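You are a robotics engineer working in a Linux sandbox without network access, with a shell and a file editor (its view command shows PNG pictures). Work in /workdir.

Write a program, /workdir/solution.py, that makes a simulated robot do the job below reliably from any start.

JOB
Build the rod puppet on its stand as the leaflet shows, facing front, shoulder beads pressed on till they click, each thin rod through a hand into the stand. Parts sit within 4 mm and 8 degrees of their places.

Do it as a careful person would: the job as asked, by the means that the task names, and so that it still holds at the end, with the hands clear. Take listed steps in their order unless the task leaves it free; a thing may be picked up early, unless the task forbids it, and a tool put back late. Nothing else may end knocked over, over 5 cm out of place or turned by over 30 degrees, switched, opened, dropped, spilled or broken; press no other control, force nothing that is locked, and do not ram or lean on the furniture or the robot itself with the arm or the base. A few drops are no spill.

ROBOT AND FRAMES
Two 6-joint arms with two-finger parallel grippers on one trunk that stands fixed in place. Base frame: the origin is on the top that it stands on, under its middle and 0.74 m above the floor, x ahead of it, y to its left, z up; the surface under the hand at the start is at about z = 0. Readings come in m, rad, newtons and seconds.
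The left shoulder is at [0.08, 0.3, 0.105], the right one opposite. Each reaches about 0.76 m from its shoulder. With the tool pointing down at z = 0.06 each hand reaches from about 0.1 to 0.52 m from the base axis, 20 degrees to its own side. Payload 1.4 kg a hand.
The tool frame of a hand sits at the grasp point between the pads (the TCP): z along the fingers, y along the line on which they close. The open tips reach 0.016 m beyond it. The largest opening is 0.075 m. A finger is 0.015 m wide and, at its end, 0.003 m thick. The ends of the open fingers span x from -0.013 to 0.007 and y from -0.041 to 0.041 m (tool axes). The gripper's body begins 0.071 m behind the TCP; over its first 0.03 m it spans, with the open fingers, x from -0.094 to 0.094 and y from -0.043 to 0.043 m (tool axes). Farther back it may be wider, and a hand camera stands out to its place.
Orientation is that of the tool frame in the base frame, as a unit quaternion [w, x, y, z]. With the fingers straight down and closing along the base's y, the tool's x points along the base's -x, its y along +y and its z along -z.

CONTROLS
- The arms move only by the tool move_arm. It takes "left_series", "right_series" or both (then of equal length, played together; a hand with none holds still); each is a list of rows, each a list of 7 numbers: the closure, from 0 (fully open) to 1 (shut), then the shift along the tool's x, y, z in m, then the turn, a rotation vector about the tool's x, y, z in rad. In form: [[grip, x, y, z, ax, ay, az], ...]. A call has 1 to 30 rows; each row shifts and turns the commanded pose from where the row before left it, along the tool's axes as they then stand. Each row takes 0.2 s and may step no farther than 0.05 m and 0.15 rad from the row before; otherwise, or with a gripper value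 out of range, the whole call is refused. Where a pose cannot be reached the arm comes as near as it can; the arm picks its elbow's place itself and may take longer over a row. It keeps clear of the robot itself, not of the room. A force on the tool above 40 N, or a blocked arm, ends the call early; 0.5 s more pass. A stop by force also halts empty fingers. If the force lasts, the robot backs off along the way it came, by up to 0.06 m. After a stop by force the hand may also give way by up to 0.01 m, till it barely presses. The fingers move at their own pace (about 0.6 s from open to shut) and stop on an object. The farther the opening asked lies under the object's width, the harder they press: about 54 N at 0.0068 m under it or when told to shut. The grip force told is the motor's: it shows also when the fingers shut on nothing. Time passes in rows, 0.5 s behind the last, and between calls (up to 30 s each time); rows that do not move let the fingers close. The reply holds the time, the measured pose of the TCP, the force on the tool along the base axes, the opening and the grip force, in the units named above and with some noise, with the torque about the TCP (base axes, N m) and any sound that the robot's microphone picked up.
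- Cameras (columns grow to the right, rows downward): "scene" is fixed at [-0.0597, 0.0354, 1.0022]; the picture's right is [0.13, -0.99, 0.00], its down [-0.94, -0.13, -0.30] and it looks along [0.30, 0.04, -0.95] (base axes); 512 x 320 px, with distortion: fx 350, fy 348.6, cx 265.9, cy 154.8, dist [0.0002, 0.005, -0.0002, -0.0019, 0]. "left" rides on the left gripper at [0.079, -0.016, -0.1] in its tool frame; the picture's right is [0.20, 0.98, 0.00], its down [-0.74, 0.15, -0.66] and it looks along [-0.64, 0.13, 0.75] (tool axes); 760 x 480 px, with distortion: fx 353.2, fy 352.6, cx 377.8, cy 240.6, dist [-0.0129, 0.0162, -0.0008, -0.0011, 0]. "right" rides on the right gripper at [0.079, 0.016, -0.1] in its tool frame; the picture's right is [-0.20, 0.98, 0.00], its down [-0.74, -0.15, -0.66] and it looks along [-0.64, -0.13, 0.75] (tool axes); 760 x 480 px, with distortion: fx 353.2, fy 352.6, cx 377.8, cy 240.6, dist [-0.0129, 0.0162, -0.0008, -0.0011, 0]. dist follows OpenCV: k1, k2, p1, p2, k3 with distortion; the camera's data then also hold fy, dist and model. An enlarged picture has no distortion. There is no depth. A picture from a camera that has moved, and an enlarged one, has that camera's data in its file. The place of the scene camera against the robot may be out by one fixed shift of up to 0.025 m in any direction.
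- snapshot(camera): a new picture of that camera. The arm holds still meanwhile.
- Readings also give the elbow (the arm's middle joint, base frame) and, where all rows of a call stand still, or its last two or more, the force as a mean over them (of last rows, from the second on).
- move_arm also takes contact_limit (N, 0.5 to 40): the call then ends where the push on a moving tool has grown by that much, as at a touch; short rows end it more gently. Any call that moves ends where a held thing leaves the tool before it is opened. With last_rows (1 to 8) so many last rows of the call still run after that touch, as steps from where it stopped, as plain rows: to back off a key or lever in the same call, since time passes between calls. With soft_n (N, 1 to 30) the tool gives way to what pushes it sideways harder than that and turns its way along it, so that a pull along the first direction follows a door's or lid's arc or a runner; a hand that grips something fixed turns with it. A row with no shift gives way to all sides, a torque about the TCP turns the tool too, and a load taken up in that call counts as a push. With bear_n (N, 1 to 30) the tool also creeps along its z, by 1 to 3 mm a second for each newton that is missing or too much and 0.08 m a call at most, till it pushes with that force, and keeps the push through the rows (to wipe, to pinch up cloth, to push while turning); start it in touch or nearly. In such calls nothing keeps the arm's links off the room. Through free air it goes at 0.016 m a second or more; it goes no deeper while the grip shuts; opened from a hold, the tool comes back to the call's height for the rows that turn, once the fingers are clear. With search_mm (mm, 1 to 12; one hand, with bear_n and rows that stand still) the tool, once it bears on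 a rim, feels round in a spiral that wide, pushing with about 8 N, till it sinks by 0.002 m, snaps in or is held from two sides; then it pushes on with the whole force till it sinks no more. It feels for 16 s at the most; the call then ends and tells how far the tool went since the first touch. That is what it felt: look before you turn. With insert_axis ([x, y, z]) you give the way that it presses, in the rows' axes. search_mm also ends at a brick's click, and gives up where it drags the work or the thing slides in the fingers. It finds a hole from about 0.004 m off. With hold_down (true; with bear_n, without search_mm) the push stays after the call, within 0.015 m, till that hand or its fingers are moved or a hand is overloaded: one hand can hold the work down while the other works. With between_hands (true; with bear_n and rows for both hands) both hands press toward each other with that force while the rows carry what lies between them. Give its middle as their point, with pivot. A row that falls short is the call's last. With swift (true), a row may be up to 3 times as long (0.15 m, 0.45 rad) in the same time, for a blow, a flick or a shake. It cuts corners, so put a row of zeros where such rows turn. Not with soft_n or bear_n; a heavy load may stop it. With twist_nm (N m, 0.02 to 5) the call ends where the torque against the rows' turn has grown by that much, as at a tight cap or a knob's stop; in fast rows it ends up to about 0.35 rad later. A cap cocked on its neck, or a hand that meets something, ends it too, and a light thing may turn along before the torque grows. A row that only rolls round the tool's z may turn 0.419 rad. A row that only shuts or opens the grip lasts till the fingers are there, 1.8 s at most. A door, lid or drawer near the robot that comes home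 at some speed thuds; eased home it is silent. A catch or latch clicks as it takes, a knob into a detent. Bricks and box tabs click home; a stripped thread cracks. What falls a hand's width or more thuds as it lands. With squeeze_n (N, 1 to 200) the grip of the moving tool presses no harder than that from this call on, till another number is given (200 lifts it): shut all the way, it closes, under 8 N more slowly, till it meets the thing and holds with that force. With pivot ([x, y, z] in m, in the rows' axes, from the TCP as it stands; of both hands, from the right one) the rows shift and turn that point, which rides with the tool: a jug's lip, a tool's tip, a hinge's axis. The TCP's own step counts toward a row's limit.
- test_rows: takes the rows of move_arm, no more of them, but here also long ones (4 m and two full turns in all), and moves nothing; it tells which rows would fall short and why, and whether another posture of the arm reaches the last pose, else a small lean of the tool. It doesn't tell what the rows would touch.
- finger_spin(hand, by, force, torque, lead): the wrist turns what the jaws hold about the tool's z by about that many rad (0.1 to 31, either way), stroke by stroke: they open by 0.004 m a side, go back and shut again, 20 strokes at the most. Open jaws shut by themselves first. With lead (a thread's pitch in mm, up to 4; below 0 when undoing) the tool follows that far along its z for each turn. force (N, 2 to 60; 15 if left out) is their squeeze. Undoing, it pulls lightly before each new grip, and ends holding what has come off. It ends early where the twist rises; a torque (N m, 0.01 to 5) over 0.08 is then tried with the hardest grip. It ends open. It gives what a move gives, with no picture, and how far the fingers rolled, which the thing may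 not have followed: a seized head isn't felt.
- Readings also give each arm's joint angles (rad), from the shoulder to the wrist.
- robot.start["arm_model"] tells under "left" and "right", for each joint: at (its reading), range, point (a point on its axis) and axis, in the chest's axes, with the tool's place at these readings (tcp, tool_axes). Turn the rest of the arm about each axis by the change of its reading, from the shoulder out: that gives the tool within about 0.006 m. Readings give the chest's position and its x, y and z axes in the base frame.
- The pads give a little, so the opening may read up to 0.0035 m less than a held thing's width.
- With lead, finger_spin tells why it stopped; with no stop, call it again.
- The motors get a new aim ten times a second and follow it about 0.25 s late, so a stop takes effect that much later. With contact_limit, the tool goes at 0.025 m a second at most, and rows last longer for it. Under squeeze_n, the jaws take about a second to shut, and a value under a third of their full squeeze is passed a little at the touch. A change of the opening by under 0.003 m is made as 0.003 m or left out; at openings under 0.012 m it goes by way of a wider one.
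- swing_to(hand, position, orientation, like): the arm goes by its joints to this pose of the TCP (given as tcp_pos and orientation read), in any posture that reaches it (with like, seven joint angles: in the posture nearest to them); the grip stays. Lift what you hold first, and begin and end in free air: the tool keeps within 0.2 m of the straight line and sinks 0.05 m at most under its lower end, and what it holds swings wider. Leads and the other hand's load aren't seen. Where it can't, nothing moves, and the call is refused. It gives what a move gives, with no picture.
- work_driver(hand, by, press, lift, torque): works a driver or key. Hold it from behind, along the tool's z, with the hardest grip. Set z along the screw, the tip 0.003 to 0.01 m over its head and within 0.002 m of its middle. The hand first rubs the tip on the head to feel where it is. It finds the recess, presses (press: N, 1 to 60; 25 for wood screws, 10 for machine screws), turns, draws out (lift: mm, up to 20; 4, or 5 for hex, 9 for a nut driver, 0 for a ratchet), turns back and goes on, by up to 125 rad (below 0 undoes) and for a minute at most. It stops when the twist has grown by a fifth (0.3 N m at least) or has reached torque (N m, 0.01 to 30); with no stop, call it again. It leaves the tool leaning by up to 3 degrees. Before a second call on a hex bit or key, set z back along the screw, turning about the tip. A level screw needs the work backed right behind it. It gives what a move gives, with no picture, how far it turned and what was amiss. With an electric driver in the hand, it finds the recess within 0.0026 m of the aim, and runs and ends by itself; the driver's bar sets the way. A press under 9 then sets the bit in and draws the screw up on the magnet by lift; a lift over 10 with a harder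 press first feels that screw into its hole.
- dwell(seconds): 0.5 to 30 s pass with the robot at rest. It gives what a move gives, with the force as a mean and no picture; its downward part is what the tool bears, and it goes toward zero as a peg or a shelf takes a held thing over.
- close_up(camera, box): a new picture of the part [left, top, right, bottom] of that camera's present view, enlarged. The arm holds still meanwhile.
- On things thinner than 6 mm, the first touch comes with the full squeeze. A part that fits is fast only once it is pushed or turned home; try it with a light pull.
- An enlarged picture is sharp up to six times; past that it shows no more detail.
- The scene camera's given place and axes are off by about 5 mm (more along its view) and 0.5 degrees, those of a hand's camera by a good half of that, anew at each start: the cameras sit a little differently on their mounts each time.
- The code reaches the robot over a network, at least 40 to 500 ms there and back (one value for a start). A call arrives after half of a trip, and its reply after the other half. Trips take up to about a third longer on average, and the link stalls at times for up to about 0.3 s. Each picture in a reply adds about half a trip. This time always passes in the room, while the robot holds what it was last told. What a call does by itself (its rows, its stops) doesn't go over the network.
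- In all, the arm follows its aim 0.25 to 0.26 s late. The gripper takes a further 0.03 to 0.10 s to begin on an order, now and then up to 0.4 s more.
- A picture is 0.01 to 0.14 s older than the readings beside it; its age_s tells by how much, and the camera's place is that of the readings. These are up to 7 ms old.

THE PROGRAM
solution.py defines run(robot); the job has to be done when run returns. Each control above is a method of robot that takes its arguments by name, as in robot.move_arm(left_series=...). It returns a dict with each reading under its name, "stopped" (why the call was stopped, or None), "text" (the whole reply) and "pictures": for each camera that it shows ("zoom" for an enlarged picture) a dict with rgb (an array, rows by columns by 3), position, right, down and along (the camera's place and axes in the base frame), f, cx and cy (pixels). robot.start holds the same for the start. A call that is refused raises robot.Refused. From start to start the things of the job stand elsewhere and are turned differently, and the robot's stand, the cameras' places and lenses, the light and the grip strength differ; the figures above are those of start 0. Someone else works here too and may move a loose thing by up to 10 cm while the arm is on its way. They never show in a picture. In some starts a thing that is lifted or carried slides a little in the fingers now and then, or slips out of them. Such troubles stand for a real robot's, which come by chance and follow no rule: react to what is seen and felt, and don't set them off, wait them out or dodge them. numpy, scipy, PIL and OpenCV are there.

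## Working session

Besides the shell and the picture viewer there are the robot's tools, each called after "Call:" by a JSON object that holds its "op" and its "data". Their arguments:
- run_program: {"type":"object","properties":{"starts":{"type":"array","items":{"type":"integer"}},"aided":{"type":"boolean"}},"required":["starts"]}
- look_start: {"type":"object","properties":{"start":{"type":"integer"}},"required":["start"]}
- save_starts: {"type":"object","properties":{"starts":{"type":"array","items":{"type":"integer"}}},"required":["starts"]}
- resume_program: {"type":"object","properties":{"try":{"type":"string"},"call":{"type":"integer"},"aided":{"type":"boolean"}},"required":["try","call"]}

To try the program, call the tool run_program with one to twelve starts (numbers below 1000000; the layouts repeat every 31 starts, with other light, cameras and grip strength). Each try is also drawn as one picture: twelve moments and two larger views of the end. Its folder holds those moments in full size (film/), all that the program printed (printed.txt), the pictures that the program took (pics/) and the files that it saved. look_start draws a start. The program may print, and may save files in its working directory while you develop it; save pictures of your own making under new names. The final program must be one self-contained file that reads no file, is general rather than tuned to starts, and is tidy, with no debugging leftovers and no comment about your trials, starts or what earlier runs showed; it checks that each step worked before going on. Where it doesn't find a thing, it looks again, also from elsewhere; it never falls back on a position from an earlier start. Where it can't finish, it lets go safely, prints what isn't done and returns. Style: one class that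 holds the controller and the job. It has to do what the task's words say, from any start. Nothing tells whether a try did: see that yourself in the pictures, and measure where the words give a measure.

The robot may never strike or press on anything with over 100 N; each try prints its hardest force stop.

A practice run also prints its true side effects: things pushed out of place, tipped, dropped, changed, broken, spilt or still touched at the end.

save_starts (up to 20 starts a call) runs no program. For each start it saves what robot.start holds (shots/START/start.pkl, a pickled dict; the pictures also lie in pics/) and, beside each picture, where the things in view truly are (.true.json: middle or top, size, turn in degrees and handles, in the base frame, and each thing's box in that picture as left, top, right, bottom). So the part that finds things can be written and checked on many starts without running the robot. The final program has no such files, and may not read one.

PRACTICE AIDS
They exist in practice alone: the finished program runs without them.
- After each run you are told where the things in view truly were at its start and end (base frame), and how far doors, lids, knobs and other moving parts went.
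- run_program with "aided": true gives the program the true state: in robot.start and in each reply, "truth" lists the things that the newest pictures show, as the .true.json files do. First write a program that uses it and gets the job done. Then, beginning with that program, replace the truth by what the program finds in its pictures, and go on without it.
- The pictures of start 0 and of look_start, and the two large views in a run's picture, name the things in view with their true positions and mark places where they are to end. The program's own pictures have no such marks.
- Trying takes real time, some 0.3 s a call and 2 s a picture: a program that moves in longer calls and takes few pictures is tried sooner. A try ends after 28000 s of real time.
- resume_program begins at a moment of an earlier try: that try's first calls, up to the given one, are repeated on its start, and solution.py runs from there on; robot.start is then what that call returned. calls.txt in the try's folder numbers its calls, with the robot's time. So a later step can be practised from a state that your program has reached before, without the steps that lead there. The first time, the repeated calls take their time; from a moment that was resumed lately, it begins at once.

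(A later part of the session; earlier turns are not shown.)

```bash
cd /workdir; cat src/c_fitting.py src/e_finding.py
```

```text
# ---------------------------------------------------------------- fitting things to pictures

TONE_LOW, TONE_STEP, TONE_COUNT = np.array([-1.6, -1.2, -2.4]), np.array([0.05, 0.04, 0.1]), np.array([60, 60, 40])
TABLE_LEVELS, SHEEN_LEVELS = np.array([128, 65, 88]), np.array([92, 84, 88])


def tones(view, pixels):
    """Redness, blueness and brightness at the pixels, as logarithms relative to the table's colour."""
    levels = np.log(sample(view.rgb, pixels) + np.float32(8)) - view.balance
    levels[..., [0, 2]] -= levels[..., [1]]
    return levels[..., [0, 2, 1]]


def likeness_table(lights):
    """For every colour, how well each tone suits it, from 0 to 1. The last row, for NOTHING, is all ones.

    Lights: the ways in which the colours may be seen, each as a share of the full light, a sheen and a weight."""
    cells = TONE_LOW + (np.indices(TONE_COUNT).reshape(3, -1).T + 0.5) * TONE_STEP
    table = np.zeros((len(SHADES) + 1, len(cells)), np.float32)
    for (colour, shades), (light, sheen, weight) in itertools.product(SHADES.items(), lights):
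        for shade in np.array(shades):
            levels = np.exp(shade[2] + np.array([shade[0], shade[1], 0])) * TABLE_LEVELS
            middle = np.log(((levels - 8) * light + 8 + sheen * SHEEN_LEVELS) / TABLE_LEVELS)
            middle[:2] -= middle[2]
            squares = (((cells - middle) / (shade[3:] + 0.03 * (1 - light))) ** 2).sum(1)
            table[colour] = np.maximum(table[colour], weight * np.exp(-0.25 * np.maximum(squares - 4, 0)))
    table[NOTHING] = 1
    return table


LIKENESS = likeness_table([(1, 0, 1)])
LIKENESS_IN_SHADOW = likeness_table([(1, 0, 1), (0.55, 0, 0.86), (0.3, 0, 0.74), (0.6, 0.2, 0.7), (0.6, 0.6, 0.5)])


def tone_cells(tone):
    cell = np.clip((tone - TONE_LOW) / TONE_STEP, 0, TONE_COUNT - 1).astype(int)
    return (cell[..., 0] * TONE_COUNT[1] + cell[..., 1]) * TONE_COUNT[2] + cell[..., 2]


def edge_scores(view, edges, pixels, reach):
    """From 0 to 1, how much the picture looks like these edges when they are laid at these pixels."""
    sides = [tones(view, pixels + sign * edges.across * reach) for sign in (-1, 1)]
    cells = [tone_cells(side) for side in sides]
    contrast = (sides[0] - sides[1]) ** 2 @ np.array([2.0, 2.0, 1.0])
    score = contrast / (contrast + 0.012)
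    for k in (0, 1):
        known = 0.1 + 0.9 * LIKENESS_IN_SHADOW[edges.colours[k], cells[k]]
        score *= np.where(edges.colours[k] == NOTHING, 1 - 0.5 * LIKENESS[edges.colours[1 - k], cells[k]], known)
    return score


def expected_edges(thing, view, things, most):
    """A thing's visible edges with their pixels and with how these move as the thing moves."""
    edges = visible_edges(thing, view, [t for t in [*things, *view.robot] if t is not thing])
    if len(edges.points) < 6:
        return None
    chosen = np.unique(np.linspace(0, len(edges.points) - 1, most).astype(int))
    points, normals = edges.points[chosen], edges.normals[chosen]
    axes = thing.pose[:3, :3].T
    moves = np.concatenate([np.broadcast_to(axes[:, None], (3, *points.shape)),
                            np.cross(axes[:, None], points - thing.pose[:3, 3])])
    pixels = project(view, points)
    along = unit(project(view, points + 0.01 * unit(np.cross(normals, points - view.pose[:3, 3]))) - pixels)
    across = along[:, ::-1] * [1, -1]
    scale = ((project(view, points + 0.01 * normals) - pixels) * across).sum(1) / 0.01
    return Record(points=points, normals=normals, colours=edges.colours[:, chosen], pixels=pixels, moves=moves,
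                  across=across * np.sign(scale)[:, None], scale=np.abs(scale),
                  flow=(project(view, points + 1e-4 * moves) - pixels) / 1e-4)


def search(thing, views, things, rounds=4, tries=250):
    """Moves a thing, within its doubt, to where its edges suit the views best. Gives the score there."""
    shown = [(view, edges) for view in views if (edges := expected_edges(thing, view, things, 70))]
    if not shown:
        return 0.0
    chance = np.random.default_rng(0)
    root = np.linalg.cholesky(thing.doubt)
    best, spread, score = np.zeros(6), 1.3 * np.eye(6), 0.0
    for _ in range(rounds):
        guesses = best + chance.normal(size=(tries, 6)) @ spread.T * np.linspace(0, 1.2, tries)[:, None] ** 0.5
        scores = -0.002 * (guesses ** 2).sum(1)
        for view, edges in shown:
            blur = np.sqrt(np.mean(np.tensordot((root @ spread).T, edges.flow, 1) ** 2) * 6)
            reach = np.maximum(np.clip(0.5 * blur, 0.5 * edges.scale, thing.shape.radius / 14 * edges.scale), 1.8)
            pixels = edges.pixels + np.tensordot(guesses @ root.T, edges.flow, 1)
            scores += edge_scores(view, edges, pixels, reach[:, None]).sum(1) / sum(len(e.points) for _, e in shown)
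        elite = guesses[np.argsort(-scores)[:tries // 14]]
        best, score = elite[0], scores.max()
        spread = np.linalg.cholesky(0.35 * np.cov(elite.T) + 0.05 * spread @ spread.T)
    thing.pose = thing.pose @ from_step(root @ best)
    return score


def measure_edges(view, edges, reach):
    """How far each edge truly lies from where it is expected (mm), and how clear it is."""
    span = np.maximum(reach * edges.scale, 1.5)
    offsets = np.linspace(-1.3, 1.3, 23)[:, None] * span
    pixels = edges.pixels + offsets[..., None] * edges.across
    stride = np.maximum(0.12 * span, 1)[:, None] * edges.across
    slope = length(sum(sample(view.rgb, pixels + aside + stride).astype(float) - sample(view.rgb, pixels + aside - stride)
                       for aside in np.multiply.outer([-1.5, 0, 1.5], edges.across[:, ::-1] * [1, -1])))
    before, here, after = slope[:-2], slope[1:-1], slope[2:]
    clear = edge_scores(view, edges, pixels[1:-1], np.maximum(0.6 * edges.scale, 2)[:, None])
    clear *= (here >= before) & (here > after)
    peak = np.argmax(clear * np.sqrt(here) * np.exp(-0.5 * (offsets[1:-1] / span) ** 2), 0), np.arange(len(span))
    between = (after[peak] - before[peak]) / np.maximum(2 * (2 * here[peak] - before[peak] - after[peak]), 1e-6)
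    found = offsets[1:-1][peak] + np.clip(between, -0.5, 0.5) * (offsets[1] - offsets[0])
    faint = np.clip(0.14 * length(sample(view.rgb, edges.pixels[None])[0].astype(float)), 9, 20)
    return found / edges.scale, clear[peak] * np.minimum(here[peak] / faint, 1)


def refine(movers, views, things, priors):
    """Fits several things to the edges in several views at once, allowing for a small error of each view.

    Sets each thing's pose, doubt and support (how much of its outline the pictures bear out)."""
    count = 6 * len(movers)
    size = count + len(views) * (3 + len(movers))
    errors = np.zeros(size - count)
    for reach in (1.8, 1.0, 0.6):
        rows, gaps, weights, noises, tally = [], [], [], [], np.zeros((len(movers), 2))
        for (v, view), (m, thing) in itertools.product(enumerate(views), enumerate(movers)):
            edges = expected_edges(thing, view, things, 260)
            if not edges:
                continue
            row, first = np.zeros((len(edges.points), size)), count + v * (3 + len(movers))
            row[:, 6 * m:6 * m + 6] = (edges.moves * edges.normals).sum(2).T
            row[:, first:first + 3] = edges.normals * view.error
            outward = ((edges.points - edges.points.mean(0)) * edges.normals).sum(1)
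            noise = np.hypot(0.15, 0.25 / edges.scale)
            row[:, first + 3 + m] = 0.6 * noise * outward / (np.abs(outward).mean() + 0.1)
            known = row[:, count:] @ errors
            edges.pixels = edges.pixels + (known * edges.scale)[:, None] * edges.across
            gap, clear = measure_edges(view, edges, reach)
            tally[m] += clear.sum(), len(clear)
            rows.append(row), gaps.append(gap + known), noises.append(noise)
            weights.append(clear ** 2 * min(1, 50 / len(clear)) / noise ** 2)
        for thing, (borne, expected) in zip(movers, tally):
            thing.support, thing.shown = borne / max(expected, 12), int(expected)
        if not rows:
            return
        rows, gaps, weights, noises = map(np.concatenate, (rows, gaps, weights, noises))
        belief, start, step = np.eye(size), np.zeros(size), np.r_[np.zeros(count), errors]
        for m, (thing, (prior, doubt)) in enumerate(zip(movers, priors)):
            belief[6 * m:6 * m + 6, 6 * m:6 * m + 6] = np.linalg.inv(doubt)
            start[6 * m:6 * m + 6] = to_step(invert(thing.pose) @ prior)
        for width in np.geomspace(4 * reach, 1.3, 6):
            weighted = rows.T * weights / (1 + ((gaps - rows @ step) / (width * noises)) ** 2 / 2) ** 2
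            doubt = np.linalg.inv(belief + weighted @ rows)
            step = doubt @ (belief @ start + weighted @ gaps)
        errors = step[count:]
        for m, thing in enumerate(movers):
            thing.pose = thing.pose @ from_step(step[6 * m:6 * m + 6])
            thing.doubt = doubt[6 * m:6 * m + 6, 6 * m:6 * m + 6]


def fit(movers, views, things):
    priors = [(thing.pose, thing.doubt) for thing in movers]
    for thing in movers:
        search(thing, views, things, 5, 600)
    refine(movers, views, things, priors)


def align(view, known, things):
    """Shifts a view sideways until some things of known pose suit it."""
    shown = [edges for thing in known if (edges := expected_edges(thing, view, things, 80))]
    best, count = np.zeros(3), sum(len(edges.points) for edges in shown) + 10
    for stride, steps in ((0.9, 17), (0.25, 6)):
        shifts = best + stride * np.array(list(itertools.product(range(-steps, steps + 1), repeat=2))) @ view.pose[:3, :2].T
        scores = -0.016 * length(shifts)
        for edges in shown:
            reach = np.maximum(0.8 * stride * edges.scale, 1.8)[:, None]
            scores += edge_scores(view, edges, project(view, edges.points + shifts[:, None]), reach).sum(1) / count
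        best = shifts[scores.argmax()]
    view.pose = shift(-best) @ view.pose


def surface_tones(thing, view, things):
    """The colours that a view should show at some points of a thing, and the cells of the tones that it has there."""
    points = apply(thing.pose, line_points(thing.shape, np.array([500.0, 0, 0]), 5)[0])
    points = points[::len(points) // 150 + 1]
    points = points + 2 * unit(middle_of(thing) - points)
    pixels, eye = project(view, points), view.pose[:3, 3]
    _, colours, index = hit_things([thing, *things, *view.robot], eye, unit(points - eye))
    shown = (index == 0) & inside(view, pixels)
    return colours[shown], tone_cells(tones(view, pixels[None]))[0, shown]


def colour_match(thing, views, things):
    """From 0 to 1, how well the views show a thing's colours where it should be."""
    matches = [LIKENESS_IN_SHADOW[surface_tones(thing, view, things)] for view in views]
    return np.concatenate([np.zeros(3), *matches]).mean()


def bare_share(thing, view, things):
    """From 0 to 1, how much bare table a view shows where a thing should be."""
    colours, cells = surface_tones(thing, view, things)
    return np.sum(LIKENESS[TABLE, cells] > LIKENESS_IN_SHADOW[colours, cells] + 0.1) / (len(cells) + 10)


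def middle_of(thing):
    return apply(thing.pose, thing.shape.middle)


def doubt_of(shifts, turns, about=np.eye(4)):
    """Covariance of a thing's pose from deviations in mm and degrees along the axes of a frame fixed to it."""
    turn, lever = about[:3, :3], np.cross(np.eye(3), about[:3, 3])
    carry = np.block([[turn, lever @ turn], [np.zeros((3, 3)), turn]])
    return carry @ np.diag(np.r_[np.broadcast_to(shifts, 3), np.radians(np.broadcast_to(turns, 3))] ** 2) @ carry.T
# ---------------------------------------------------------------- finding things on the table

TABLE_MIDDLE, TABLE_REACH = np.array([300, 0]), np.array([400, 720])


def level_map(views, grid, colour, height):
    """How much the views agree that a colour lies at this height over each place of the grid."""
    points = np.dstack([grid, np.full(grid.shape[:2], height)]).astype(np.float32)
    total, count = np.zeros(grid.shape[:2]), np.full(grid.shape[:2], 0.2)
    for view in views:
        pixels = project(view, points)
        shown = inside(view, pixels)
        if shown.any():
            window = ndimage.find_objects(shown.astype(int))[0]
            shown = shown[window] * sample(view.unhidden, pixels[window] / 8 - 0.44)
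            total[window] += shown * likeness(view, pixels[window], colour)
            count[window] += shown
    return (total / count).astype(np.float32)


def likely_poses(kind, rest, views, middle, reach, count, cell=3):
    """Poses, about a middle, at which the colours seen from above suit a thing that rests in the given way."""
    form = SHAPES[kind]
    grid = middle + np.stack(np.meshgrid(*(np.arange(-r, r, cell) for r in reach), indexing="ij"), -1)
    half = int((length(apply(rest, form.middle)[:2]) + form.radius + 20) / cell)
    eye = 1e4 * UP
    lines = unit(np.c_[np.indices((2 * half + 1,) * 2).reshape(2, -1).T * cell - half * cell, np.zeros((2 * half + 1) ** 2)] - eye)
    depth, colours, _ = (a.reshape(2 * half + 1, -1) for a in hit_things([thing_at(kind, rest)], eye, lines))
    layers = []
    for colour in set(colours.ravel()) - {NOTHING, BORE}:
        patch = (colours == colour).astype(np.float32)
        if patch.sum() > 0.05 * (colours != NOTHING).sum():
            ring = cv2.dilate(patch, cv2.getStructuringElement(cv2.MORPH_ELLIPSE, (11, 11))) - patch
            layers.append((level_map(views, grid, colour, eye[2] - np.median(depth[patch > 0])),
                           patch / patch.sum() - 0.7 * ring / ring.sum()))
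    yaws = np.arange(0, 360, 360 if kind in ROUND and is_upright(rest) else 5)
    best, turn = np.full(grid.shape[:2], -np.inf), np.zeros(grid.shape[:2])
    for yaw in yaws:
        spin = cv2.getRotationMatrix2D((half, half), float(yaw), 1)
        score = sum(cv2.filter2D(level, -1, cv2.warpAffine(kernel, spin, kernel.shape)) for level, kernel in layers)
        best, turn = np.maximum(score, best), np.where(score > best, np.radians(yaw), turn)
    peaks = np.argwhere((best == ndimage.maximum_filter(best, 7)) & (best > 0.1))
    peaks = sorted(map(tuple, peaks), key=lambda peak: -best[peak])[:count]
    return [upright(*grid[peak], turn[peak]) @ rest for peak in peaks]


@functools.cache
def ways_of_lying(kind):
    """The poses in which a thing may come to rest on its side; the steadiest come first."""
    points = line_points(SHAPES[kind], np.array([500.0, 0, 0]), 2)[0]
    planes, middle = ConvexHull(points).equations, points.mean(0)
    heights = -planes @ [*middle, 1]
    faces = np.array([planes[k] for k in np.argsort(heights)
                      if abs(planes[k, 2]) < 0.57 and (planes @ [*(middle + heights[k] * planes[k, :3]), 1]).max() < 0.1])
    downs = np.c_[length(faces[:, :2]), faces[:, 2]] if kind in ROUND else faces[:, :3]
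    return [pose(swing(face[:3], -UP), -face[3] * UP) for k, face in enumerate(faces) if (downs[:k] @ downs[k] < 0.9).all()][:4]


def best_views(views, point, count):
    """The views that show a point largest."""
    def size(view):
        pixel = project(view, point)
        return inside(view, pixel, 12) * sample(view.unhidden, pixel[None, None] / 8)[0, 0] * view.f / length(point - view.pose[:3, 3])

    return [view for view in sorted(views, key=size, reverse=True)[:count] if size(view) > 0]


def sliding_doubt(thing, slide, turn):
    """The doubt of a thing that rests on the table."""
    tip = 0.05 if is_upright(thing.pose) else 4
    return doubt_of((slide, slide, 0.2 + tip / 5), (tip, tip, turn), pose(thing.pose[:3, :3].T, thing.shape.middle))


def contents(holder, names):
    """The named parts, where their holder bears them."""
    return {name: thing_at(STEPS[name].kind, holder.pose @ shift(at), doubt_of(1, 2))
            for name, at in HOLDERS.get(holder.kind, {}).items() if name in names}


def try_pose(kind, frame, views, things, inside_it=()):
    """The thing fitted near a pose on the table, turned whichever way suits the views best, with its merit."""
    middle, lying, trials = apply(frame, SHAPES[kind].middle), not is_upright(frame), []
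    views, pivot = best_views(views, middle, 5), shift(middle if lying else frame[:3, 3])
    turns = 2 if lying else 1 if kind in ROUND else 8 if kind in ("head", *POSTS) else 2
    for yaw in np.arange(turns) * 2 * np.pi / turns:
        thing = thing_at(kind, pivot @ upright(0, 0, yaw) @ invert(pivot) @ frame)
        prior = thing.pose, sliding_doubt(thing, 12 if kind in HOLDERS else 3, 15 if turns == 8 else 5)
        thing.doubt = prior[1]
        trials.append((search(thing, views, things, rounds=5), thing, prior))
    trials = sorted(trials, key=lambda trial: -trial[0])[:2]
    for _, thing, prior in trials:
        thing.doubt = prior[1] / 4
        search(thing, views, things)
        refine([thing], views, things, [prior])
        parts = list(contents(thing, inside_it).values())
        fit(parts, views, [thing, *things])
        thing.merit = np.mean([t.support for t in [thing, *parts]]) * colour_match(thing, views, things + parts)
        thing.merit *= min(thing.shown / 60, 1)
    return max((thing for _, thing, _ in trials), key=lambda thing: thing.merit)


def chest_mark(torso, views, things):
    """Above zero where the views show the gold V on the side taken for the torso's front, below zero otherwise."""
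    total = 0.0
    for view in views:
        eye = view.pose[:3, 3]
        facing = unit(eye - middle_of(torso)) @ torso.pose[:3, 0]
        points = apply(torso.pose, list(itertools.product([13.5 * np.sign(facing)], range(-8, 9, 2), range(18, 43, 2))))
        pixels = project(view, points)
        shown = inside(view, pixels) & (hit_things([torso, *things, *view.robot], eye, unit(points - eye))[2] == 0)
        if abs(facing) > 0.35 and shown.mean() > 0.7 and view.f > 0.7 * length(eye - points[0]):
            redness = tones(view, pixels[None, shown])[0, :, 0]
            total += facing * np.clip((np.ptp(np.percentile(redness, [15, 92])) - 0.35) / 0.15, -1, 1)
    return total
```

```bash
cd /workdir; cat src/f_arm.py src/g_planning.py src/h_choosing.py
```

```text
# ---------------------------------------------------------------- the arms

# Joints, as counted here: azimuth, shoulder, elbow, wrist pitch, wrist yaw, roll.
SIDES = {"left": 1, "right": -1}
JOINT_LOW = np.array([-2.5, -1.53, 0.45, -1.53, -1.53, -2.05])
JOINT_HIGH = np.array([2.5, 2.05, 3.0, 1.53, 1.53, 2.05])
UPPER_ARM, FOREARM, FOREARM_BEND, WRIST = 264.0, 252.24, 0.24017, 74.3
WRIST_TO_TOOL = np.array([44.0, 0.0, 166.0])
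STIFFNESS = np.array([80, 80, 80, 10, 10, 10]) * 1e3
FRICTION = np.array([2.8, 8.5, 0.2, 10.2, 9.0, 6.8]) * 1e-3
LOAD_FRICTION = np.array([0, 1.33, 2.5, 6.0, 8.0, 0]) * 1e-3
SAG = np.array([0, 0.5, 0.65, 1.0, 11.0, 0]) * 1e-3
STOPPING_ERROR = np.array([1.4, 1.8, 2.4, 3.0, 2.2, 2.2]) * 1e-3
WIDEST = 75.0
FINGERTIP = np.array([6.5, 1.5, 16.0])
PAD = np.array([1.0, 0.0, 9.0])
# Sections through a finger: z, least x, thickness. Its edge on the camera's side is at x = 7.5.
FINGER = np.array([(16, -6, 3.4), (-10, -28, 7.2), (-17, -35, 8.5), (-41, -62, 18), (-56, -95, 24), (-68, -95, 24)])


def arm_base(side):
    return np.array([60.0, 300.0 * SIDES[side], 105.0])


def joint_turn(angles, axis, then=(0, 0, 0)):
    """Poses that turn by the angles about x, y or z and then step along the turned axes."""
    frames = np.tile(np.eye(4), (*np.shape(angles), 1, 1))
    i, j = (axis + 1) % 3, (axis + 2) % 3
    frames[..., i, i] = frames[..., j, j] = np.cos(angles)
    frames[..., j, i], frames[..., i, j] = np.sin(angles), -np.sin(angles)
    frames[..., :3, 3] = frames[..., :3, :3] @ np.asarray(then, float)
    return frames


def link_frames(side, joints):
    """Frames at the elbow, at the forearm's end, at the wrist's middle and at the tool."""
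    q = np.moveaxis(joints, -1, 0)
    elbow = shift(arm_base(side)) @ joint_turn(q[0], 2, (20, 0, 0)) @ joint_turn(q[1], 1, UPPER_ARM * UP)
    forearm = elbow @ joint_turn(q[2] - FOREARM_BEND, 1, FOREARM * UP)
    wrist = forearm @ joint_turn(q[3] + FOREARM_BEND, 1, WRIST * UP)
    return elbow, forearm, wrist, wrist @ joint_turn(-q[4], 0) @ joint_turn(q[5], 2, WRIST_TO_TOOL)


def solve_joints(side, tools):
    """The joint angles for tool poses; not a number where they are out of reach."""
    wrist = tools[..., :3, 3] - tools[..., :3, :3] @ WRIST_TO_TOOL - arm_base(side)
    azimuth = np.arctan2(wrist[..., 1], wrist[..., 0])
    turn = joint_turn(-azimuth, 2) @ tools
    slant = np.arctan2(turn[..., 0, 2], turn[..., 2, 2]) % (2 * np.pi)
    out, up = length(wrist[..., :2]) - 20 - WRIST * np.sin(slant), wrist[..., 2] - WRIST * np.cos(slant)
    with np.errstate(invalid="ignore"):
        bend = np.arccos((out ** 2 + up ** 2 - UPPER_ARM ** 2 - FOREARM ** 2) / (2 * UPPER_ARM * FOREARM))
    shoulder = np.arctan2(out, up) - np.arctan2(FOREARM * np.sin(bend), UPPER_ARM + FOREARM * np.cos(bend))
    return np.stack([azimuth, shoulder, bend + FOREARM_BEND, slant - shoulder - bend - FOREARM_BEND,
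                     np.arcsin(np.clip(turn[..., 1, 2], -1, 1)), np.arctan2(turn[..., 1, 0], turn[..., 1, 1])], -1)


def joint_room(joints):
    """How far the tightest joint is from its limit."""
    return np.nan_to_num(np.minimum(joints - JOINT_LOW, JOINT_HIGH - joints), nan=-1).min(-1)


def tool_at(arm, joints):
    """Where the tool truly is, on the table's map, when the joints read so."""
    return arm.footing @ link_frames(arm.side, joints + arm.offsets)[3]


def joints_for(arm, tools):
    return solve_joints(arm.side, invert(arm.footing) @ tools) - arm.offsets


def point_slopes(arm, joints, point):
    """How a point of the tool shifts and turns, along the map's axes, as each joint turns: a column to a joint."""
    frames = tool_at(arm, joints + 1e-5 * np.eye(7, 6)) @ shift(point)
    turns = Rotation.from_matrix(frames[:6, :3, :3] @ frames[6, :3, :3].T).as_rotvec()
    return np.c_[frames[:6, :3, 3] - frames[6, :3, 3], turns].T / 1e-5


def joint_lags(arm, joints):
    """How far each joint's command must lead it: in the mean, and more than that in the direction of its motion."""
    frames = link_frames(arm.side, joints + 1e-5 * np.eye(7, 6))
    energy = 2 * frames[0][:, 2, 3] + frames[1][:, 2, 3] + 1.3 * (frames[3] @ [-40, 0, -120, 1])[:, 2]
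    load = (energy[6] - energy[:6]) * 1e3
    return arm.bias - SAG * load, FRICTION + LOAD_FRICTION * np.abs(load)


def sparing_change(arm, change, point):
    """A change of the joints that does much the same for a point of the tool, but leaves some of them stuck."""
    slopes = point_slopes(arm, arm.joints + change, point) * np.c_[[1, 1, 0.5, 60, 60, 40]]
    sets = np.array(list(itertools.product([0, 1], repeat=6)))
    options = np.linalg.pinv(slopes * sets[:, None]) @ slopes @ change
    errors = length((options - change) @ slopes.T) ** 2 + sets @ (length(slopes.T) * STOPPING_ERROR) ** 2
    return options[errors.argmin()]


def calibrate(arm):
    """Fits an arm's footing, joint offsets and camera mount to its located views. Gives the weighted errors."""
    spread = np.r_[15, 15, 4, np.full(3, 0.02), np.full(6, 0.05), np.full(3, arm.mount_spread), np.full(3, 0.006)]
    joints, unseen, weights = (np.array(column) for column in zip(*(
        (s.joints, invert(s.pose), np.linalg.cholesky(np.linalg.inv(s.doubt + doubt_of(0.4, 0.12))).T) for s in arm.sightings)))

    def errors(values):
        arm.calibration, actual, foot = values, values * spread, shift(arm_base(arm.side) * [1, 1, 0])
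        arm.footing = foot @ from_step(actual[:6]) @ invert(foot)
        arm.offsets, arm.mount = actual[6:12], arm.given_mount @ from_step(actual[12:])
        gaps = unseen @ tool_at(arm, joints) @ arm.mount
        gaps = np.c_[gaps[:, :3, 3], Rotation.from_matrix(gaps[:, :3, :3]).as_rotvec()]
        return np.r_[(weights @ gaps[..., None]).ravel(), values]

    return errors(least_squares(errors, arm.calibration, loss="soft_l1", f_scale=2, ftol=1e-4).x)


def find_fingertips(views, mount, opening):
    """The camera's mount, shifted so that the open fingers' tips lie where its views show them, or None."""
    view = Record(**{**vars(views[0]), "pose": mount})
    tips = np.array([(FINGERTIP + [0, opening / 2, 0]) * [1, side, 1] for side in (-1, 1)])
    found = []
    for tip in tips:
        ahead = unit(project(view, tip) - project(view, tip - 10 * UP))
        steps = np.arange(-40, 40, 0.25)
        grid = project(view, tip) + steps[:, None, None] * ahead + steps[:, None] * ahead[::-1] * [1, -1]
        redness = np.percentile([sample(v.rgb, grid).astype(float) @ [1, 0, -1] for v in views], 75, axis=0)
        blobs = ndimage.label(redness < (np.percentile(redness[:40], 8) + np.median(redness[-100:])) / 2)[0]
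        rows, columns = np.nonzero(blobs == 1 + np.bincount(blobs[0], minlength=2)[1:].argmax())
        if not len(rows):
            return None
        found.append(grid[rows.max(), int(round(columns[rows > rows.max() - 10].mean()))])

    def errors(offset):
        view.pose = shift(offset) @ mount
        return (project(view, tips) - found).ravel()

    result = least_squares(errors, np.zeros(3))
    return shift(result.x) @ mount if np.abs(result.fun).max() < 2.5 and length(result.x) < 14 else None
# ---------------------------------------------------------------- keeping clear

def beads_along(start, end, radius, count):
    return [(*place, radius) for place in np.linspace(start, end, count)]


# Balls (x, y, z, radius) that cover the links, in the frames that link_frames gives.
LINK_BALLS = [np.array(balls) for balls in (
    beads_along((0, 0, -150), (0, 0, -50), 45, 3) + [(0, 0, 0, 55)],
    beads_along((-45, 0, -215), (-8, 0, -50), 48, 4) + [(0, 0, 0, 48)],
    [(-15, 0, -35, 45), (-25, 0, 0, 48)],
    [ball for y in (-35, -12, 12, 35) for ball in beads_along((-84, y, -78), (-6, y, -78), 18, 4)]
    + beads_along((-44, 0, -115), (-44, 0, -185), 36, 3) + [(-84, 0, -102, 20)] + beads_along((0, 0, -124), (64, 0, -118), 15, 4))]


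def finger_balls():
    balls = []
    for z in (14, 10, 5, -1, -8, -16, -25, -35, -46, -58):
        least, thickness = (np.interp(-z, -FINGER[:, 0], column) for column in FINGER.T[1:])
        radius = thickness / 2
        balls += beads_along((least + radius, radius, z), (7.5 - radius, radius, z), radius, 4 if z > 0 else 6)
    return np.array(balls)


FINGER_BALLS = finger_balls()


def hand_balls(side, opening):
    finger = FINGER_BALLS + [0, opening / 2, 0, 0]
    return np.r_[finger, finger * [1, -1, 1, 1], LINK_BALLS[3], [(87, -17 * SIDES[side], -114, 23)]]


def thing_balls(thing):
    points = line_points(thing.shape, np.array([500.0, 0, 0]), 9)[0]
    return points[np.unique(points // 7, axis=0, return_index=True)[1]]


@functools.lru_cache(64)
def hand_shape(side, opening):
    fingers = [block([(x, way * (opening / 2 + y), z) for z, least, thick in FINGER[first:last] for x in (least, 7.5)
                      for y in (0, thick)], GREY) for way in (-1, 1) for first, last in ((0, 3), (2, 4), (3, 6))]
    camera = -17 * SIDES[side]
    return shape(lathe([(29, -90, GREY), (29, -200, GREY), (0, -200)], (-44, 0, 0))
                 + limb((-16, 0, -125), (85, camera, -120), 9, 9, [(0, GREY)]),
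                 [*fingers, box((-96, 7), (-48, 48), (-90, -61), GREY), box((-95, -72), (-20, 20), (-111, -90), GREY),
                  box((76, 100), (camera - 13, camera + 13), (-127, -109), GREY)])


LINK_SHAPES = [shape([cone for *at, radius in balls for cone in ball(at, radius - 4, GREY)]) for balls in LINK_BALLS[:3]]
TURRET = shape(lathe([(58, 0, GREY), (45, 20, GREY), (58, 110, GREY), (40, 160, GREY), (0, 160)]))
MAST = shape(lathe([(58, 0, GREY), (58, 15, GREY), (35, 60, GREY), (35, 1000)]))


def arm_things(arm, joints, opening):
    """An arm as things that hide, or stand in the way of, others. The last is its hand."""
    frames = link_frames(arm.side, joints + arm.offsets)
    return [Record(shape=form, pose=arm.footing @ frame, berth=12)
            for form, frame in zip([*LINK_SHAPES, hand_shape(arm.side, round(opening))], frames)]


def clearance(centres, radii, things, enough):
    """For each row of balls, the least gap to the things and to the table, counted up to what is enough."""
    gaps = np.minimum((centres[..., 2] - radii).min(1), enough)
    for thing in things:
        sizes = radii + getattr(thing, "berth", 0)
        squares = ((centres - apply(thing.pose, thing.shape.middle)) ** 2).sum(2)
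        rows, columns = np.nonzero(squares < (thing.shape.radius + sizes + enough) ** 2)
        if len(rows):
            found = gap_to_shape(thing.shape, apply(invert(thing.pose), centres[rows, columns]))
            np.minimum.at(gaps, rows, found - sizes[columns])
    return gaps


def own_gap(side, joints, centres, radii):
    """For each posture, how far the hand's balls keep from the zones about the robot that it will not enter."""
    elbow, _, wrist, tool = link_frames(side, joints)
    gaps = length(wrist[:, :2, 3] - arm_base(side)[:2]) - 58
    zones = [(shift(arm_base(foot) * [-1, -1, 0]) @ tool, (0, -80, 0), (0, 80, 38), 30) for foot in SIDES]
    for frames, low, high, berth in [*zones, (invert(elbow) @ tool, -UPPER_ARM * UP, 0, 37)]:
        local = apply_each(frames, centres)
        gaps = np.minimum(gaps, (length(local - np.clip(local, low, high)) - radii).min(1) - berth)
    return gaps


def arm_clearance(arm, joints, opening, things, enough, load=(), flare=0.0):
    """The least gap of an arm, and of its load's points (tool frame), in each posture.

    With a flare, the arm counts as thicker by that share of the distance from its fingertips."""
    hand = np.r_[hand_balls(arm.side, 0), np.c_[np.reshape(load, (-1, 3)), np.ones(len(load))]]
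    finger = np.r_[np.repeat([1, -1], len(FINGER_BALLS)), np.zeros(len(hand) - 2 * len(FINGER_BALLS))]
    opened = hand[:, :3] + np.outer(opening, finger)[..., None] * [0, 0.5, 0]
    frames = arm.footing @ np.array(link_frames(arm.side, joints + arm.offsets))
    centres = np.concatenate(list(map(apply_each, frames, [*(balls[:, :3] for balls in LINK_BALLS[:3]), opened])), 1)
    radii = np.r_[np.concatenate(LINK_BALLS[:3])[:, 3] + 200 * flare,
                  hand[:, 3] + flare * np.maximum(length((hand[:, :3] - PAD)[:, ::2]) - 10, 0)]
    own = own_gap(arm.side, joints, opened, hand[:, 3] + 16 * np.abs(finger) * (hand[:, 2] < -10))
    return np.minimum(clearance(centres, radii, things, enough), own + arm.daring - 110 * flare)


JOINT_LEVER = np.array([400, 400, 350, 250, 200, 130])


def between(start, end, stride):
    """Postures from just after the start to the end, such that no point moves much more than a stride."""
    count = int(np.ceil(max(length((end - start) * JOINT_LEVER) / stride, 1)))
    return np.linspace(start, end, count + 1)[1:]


def find_way(start, goal, gap_of, wanted):
    """Postures that lead from start to goal with a good gap to everything, or None."""
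    ends = np.array([start, goal])
    end_gaps = gap_of(ends, wanted)

    def free_steps(a, b):
        path = between(a, b, 12)
        needed = (end_gaps - 3 + 0.12 * length((path[:, None] - ends) * JOINT_LEVER)).min(1)
        blocked = np.flatnonzero(gap_of(path, wanted) < np.minimum(needed, wanted - 3))
        return (path[:max(blocked[0] - 1, 0)], False) if len(blocked) else (path, True)

    def grow(tree, towards):
        branch = min(tree, key=lambda branch: length((branch[-1] - towards) * JOINT_LEVER))
        steps, arrived = free_steps(branch[-1], towards)
        if len(steps):
            tree.append([*branch, steps[-1]])
        return len(steps), arrived

    if free_steps(start, goal)[1]:
        return [goal]
    chance, trees, ways = np.random.default_rng(0), ([[start]], [[goal]]), []
    for turn in range(600):
        near = ends[turn % 2] + chance.random() ** 2 * (ends[1 - turn % 2] - ends[turn % 2])
        near = near + (chance.normal(size=6) * 70 - [0, 90, 30, 0, 0, 0]) / JOINT_LEVER * chance.uniform(0.3, 1 + turn / 200)
        if grow(trees[turn % 2], np.clip(near, JOINT_LOW + 0.06, JOINT_HIGH - 0.06))[0]:
            if grow(trees[1 - turn % 2], trees[turn % 2][-1][-1])[1]:
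                ways.append(trees[0][-1] + trees[1][-1][-2::-1])
        if len(ways) >= 3:
            break
    if not ways:
        return None
    way = min(ways, key=lambda way: length(np.diff(way, axis=0) * JOINT_LEVER).sum())
    short = [start]
    while len(way) > 1:
        way = way[next(k for k in range(len(way) - 1, 0, -1) if k == 1 or free_steps(way[0], way[k])[1]):]
        short.append(way[0])
    return short[1:]
# ---------------------------------------------------------------- choosing grips and viewpoints

def hold(at, width, closing=(0,), cost=0.0, tilt=60, firm=True):
    """A way to hold a thing: the pads' middle, the width there, and the lines of closing in degrees from its x.

    The hand had better not tilt by more than the given degrees. Only a firm hold will do for lifting."""
    return Record(at=np.array(at, float), width=width, closing=closing, cost=cost, tilt=tilt, firm=firm)


def arm_holds(side):
    return [hold((0, 0, 12.5), 15.5, (-15, 0, 15)), hold((0, 0, 13.5), 15.5, (-30, 30), 0.7),
            hold(HAND_RING * [1, side, 1] - 2 * UP, 13.5, (75, 90, 105), 2.5, firm=False)]


HOLDS = {
    "main rod": [hold((0, 0, z), 12) for z in (150, 164, 178)],
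    "thin rod": [hold((0, 0, 120), 12)],
    "skirt": [hold((0, 0, z), 58 - 0.27 * z) for z in (48, 58, 68)],
    "sash": [hold((0, 0, 11.5), 39)],
    "torso": [hold((0, 0, 38), 29), hold((0, 0, 45), 64, (90,), 1)]
             + [hold((0, y, 45), 6, range(-60, 61, 15), 1.5) for y in (-29, 29)],
    "red arm": arm_holds(-1),
    "blue arm": arm_holds(1),
    "bead": [hold((0, 0, 13), 14, tilt=35)],
    "collar": [hold((0, 0, 11), 34)],
    "head": [hold((0, 0, 71.5), 10, range(0, 180, 15)), hold((0, 0, 57), 38.5, (0,), 1.5), hold((0, 0, 57), 43, (90,), 1.5)],
    "crown": [hold((0, 0, 11.5), 37)],
}
# How a hand may reach for a hold: its tilt in degrees, and how far it stays back. Lying parts need the last few.
REACHES = [(tilt, 0) for tilt in range(-72, 37, 6)] + [(tilt, 4.5) for tilt in (-72, -66, -60)]
SPINS = np.array([upright(0, 0, yaw) for yaw in np.radians(np.arange(0, 360, 10))])
HOVER = 18


def height_of(kind):
    return SHAPES[kind].rims[:, 2].max()


def foot_radius(kind):
    rims = SHAPES[kind].rims
    return rims[np.abs(rims[:, 2]) < 3, 6].max()


def approach_height(kind):
    return max(height_of(kind) - HOLDS[kind][0].at[2] + 30, 40)


def tool_holding(at, closing, tilt):
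    """The tool's pose with its pads at a point; a tilt below zero puts the camera under the hand."""
    turn = rotation(UP * np.radians(closing + 90)) @ rotation([0, -np.radians(tilt), 0]) * [1, -1, -1]
    return pose(turn, at) @ shift(-PAD)


def grip_table(rows):
    return np.rec.array(rows, dtype=[("tool", float, (4, 4)), ("width", float), ("cost", float)])


@functools.cache
def grips_of(kind, lifting=True):
    """The tool poses, in a thing's frame, with which a hand may hold it; the width and awkwardness of each."""
    rows = []
    for way in [way for way in HOLDS[kind] if way.firm or not lifting]:
        balls = np.concatenate([hand_balls(side, way.width + spare) for side, spare in zip(SIDES, (3, 12))])
        margins = balls[:, 3] + 0.08 * np.maximum(-balls[:, 2], 0)
        for closing, half, (tilt, back) in itertools.product(way.closing, [0] if kind in ROUND else [0, 180], REACHES):
            tool = tool_holding(way.at, closing + half, tilt) @ shift(-back * UP)
            if (gap_to_shape(SHAPES[kind], apply(tool, balls[:, :3])) - np.where(balls[:, 2] > -60, balls[:, 3], margins)).min() > 0.2:
                rows.append((tool, way.width, way.cost + back + (tilt / way.tilt) ** 2))
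    return grip_table(rows)


def present_grips(arm):
    """The grip that a hand has on its load and, as it is not known to the millimetre, the same a little higher."""
    return grip_table([(shift(rise * UP) @ invert(arm.grip), arm.width, rise) for rise in (0, 1.5, 3)])


def opening_for(width):
    """How far the fingers stand apart on their way to and from a grip of this width."""
    return np.minimum(width + np.where(width < 8, 12, 16), WIDEST)


def stroke_costs(arm, tools, openings, rise, things):
    """How awkward it is to move the tool straight up from each pose and back; infinite where that cannot be done."""
    joints = np.array([joints_for(arm, shift(height * UP) @ tools) for height in np.linspace(0, rise, 2 + int(rise / 45))])
    room = joint_room(joints).min(0)
    far = length(tools[:, :2, 3] - arm_base(arm.side)[:2])
    costs = np.where(room > 0.07 - 0.005 * arm.daring, 0.25 / np.clip(room, 0.03, 0.5) + (far / 450) ** 2, np.inf)
    for trouble in arm.shunned:
        costs += 4 * (np.abs(joints - trouble).max(2) < 0.25).any(0)
    sight = np.linspace(arm.mount[:3, 3], PAD, 8)[1:-2]
    for postures, load, flare, price in [*((postures, (), 0.04, np.inf) for postures in joints), (joints[0], sight, 0.12, 1.5)]:
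        left = np.flatnonzero(np.isfinite(costs))
        for some in np.array_split(left, len(left) // 300 + 1):
            costs[some] += np.where(arm_clearance(arm, postures[some], openings[some], things, 2, load, flare) > 0.7, 0, price)
    return costs


def best_strokes(arm, kind, frames, grips, rise, things):
    """For a thing in each of some poses, held with each grip: the least cost, and its pose spun to give that."""
    spun = np.asarray(frames)[:, None] @ (SPINS if kind in ROUND else SPINS[:1])
    tools = spun[:, :, None] @ grips.tool
    level, costs = np.abs(tools[..., 2, 1]) < 0.12, np.full(tools.shape[:3], np.inf)
    costs[level] = stroke_costs(arm, tools[level], (opening_for(grips.width) * level)[level] - 0.8 * arm.daring, rise, things)
    return Record(costs=costs.min(1), poses=spun[np.arange(len(spun))[:, None], costs.argmin(1)])


def viewpoints(arm, point, things, steepness, chance, count=5000):
    """Postures, well clear of the things, in which an arm's camera faces a point. The nearest come first."""
    back = chance.normal(size=(count, 3))
    back[:, 2] = steepness * np.abs(back[:, 2])
    along, distance = -unit(back), np.sort(chance.uniform(140, 520, count))
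    right = unit(np.cross(along, chance.normal(size=(count, 3))))
    cameras = np.tile(np.eye(4), (count, 1, 1))
    aside = rotation(chance.uniform((-0.36, -0.4, 0), (0, 0.4, 0), (count, 3)))
    cameras[:, :3, :3] = np.stack([right, np.cross(along, right), along], -1) @ aside
    cameras[:, :3, 3] = point - along * distance[:, None]
    joints = joints_for(arm, cameras @ invert(arm.mount))
    joints = joints[joint_room(joints) > 0.12]
    return joints[arm_clearance(arm, joints, WIDEST, things, 46) > 45]


def edge_knowledge(thing, view, things, point, reach):
    """The inverse covariance of a thing's place, as its edges near a point would give it in a view."""
    edges = visible_edges(thing, view, [other for other in [*things, *view.robot] if other is not thing])
    normals = edges.normals[length(edges.points - point) < reach]
    floor = np.hypot(0.1, 0.4 * length(point - view.pose[:3, 3]) / view.f)
    return np.linalg.inv(np.linalg.inv(normals.T @ normals / 0.6 ** 2 + 1e-4 * np.eye(3)) + floor ** 2 * np.eye(3))


def vagueness(knowledge):
    """How uncertain the places of some things are against each other, in mm; their heights count less."""
    return np.sqrt(np.diag(np.linalg.inv(knowledge + np.eye(3) / 9).sum(0)) @ [1, 1, 0.2])
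```

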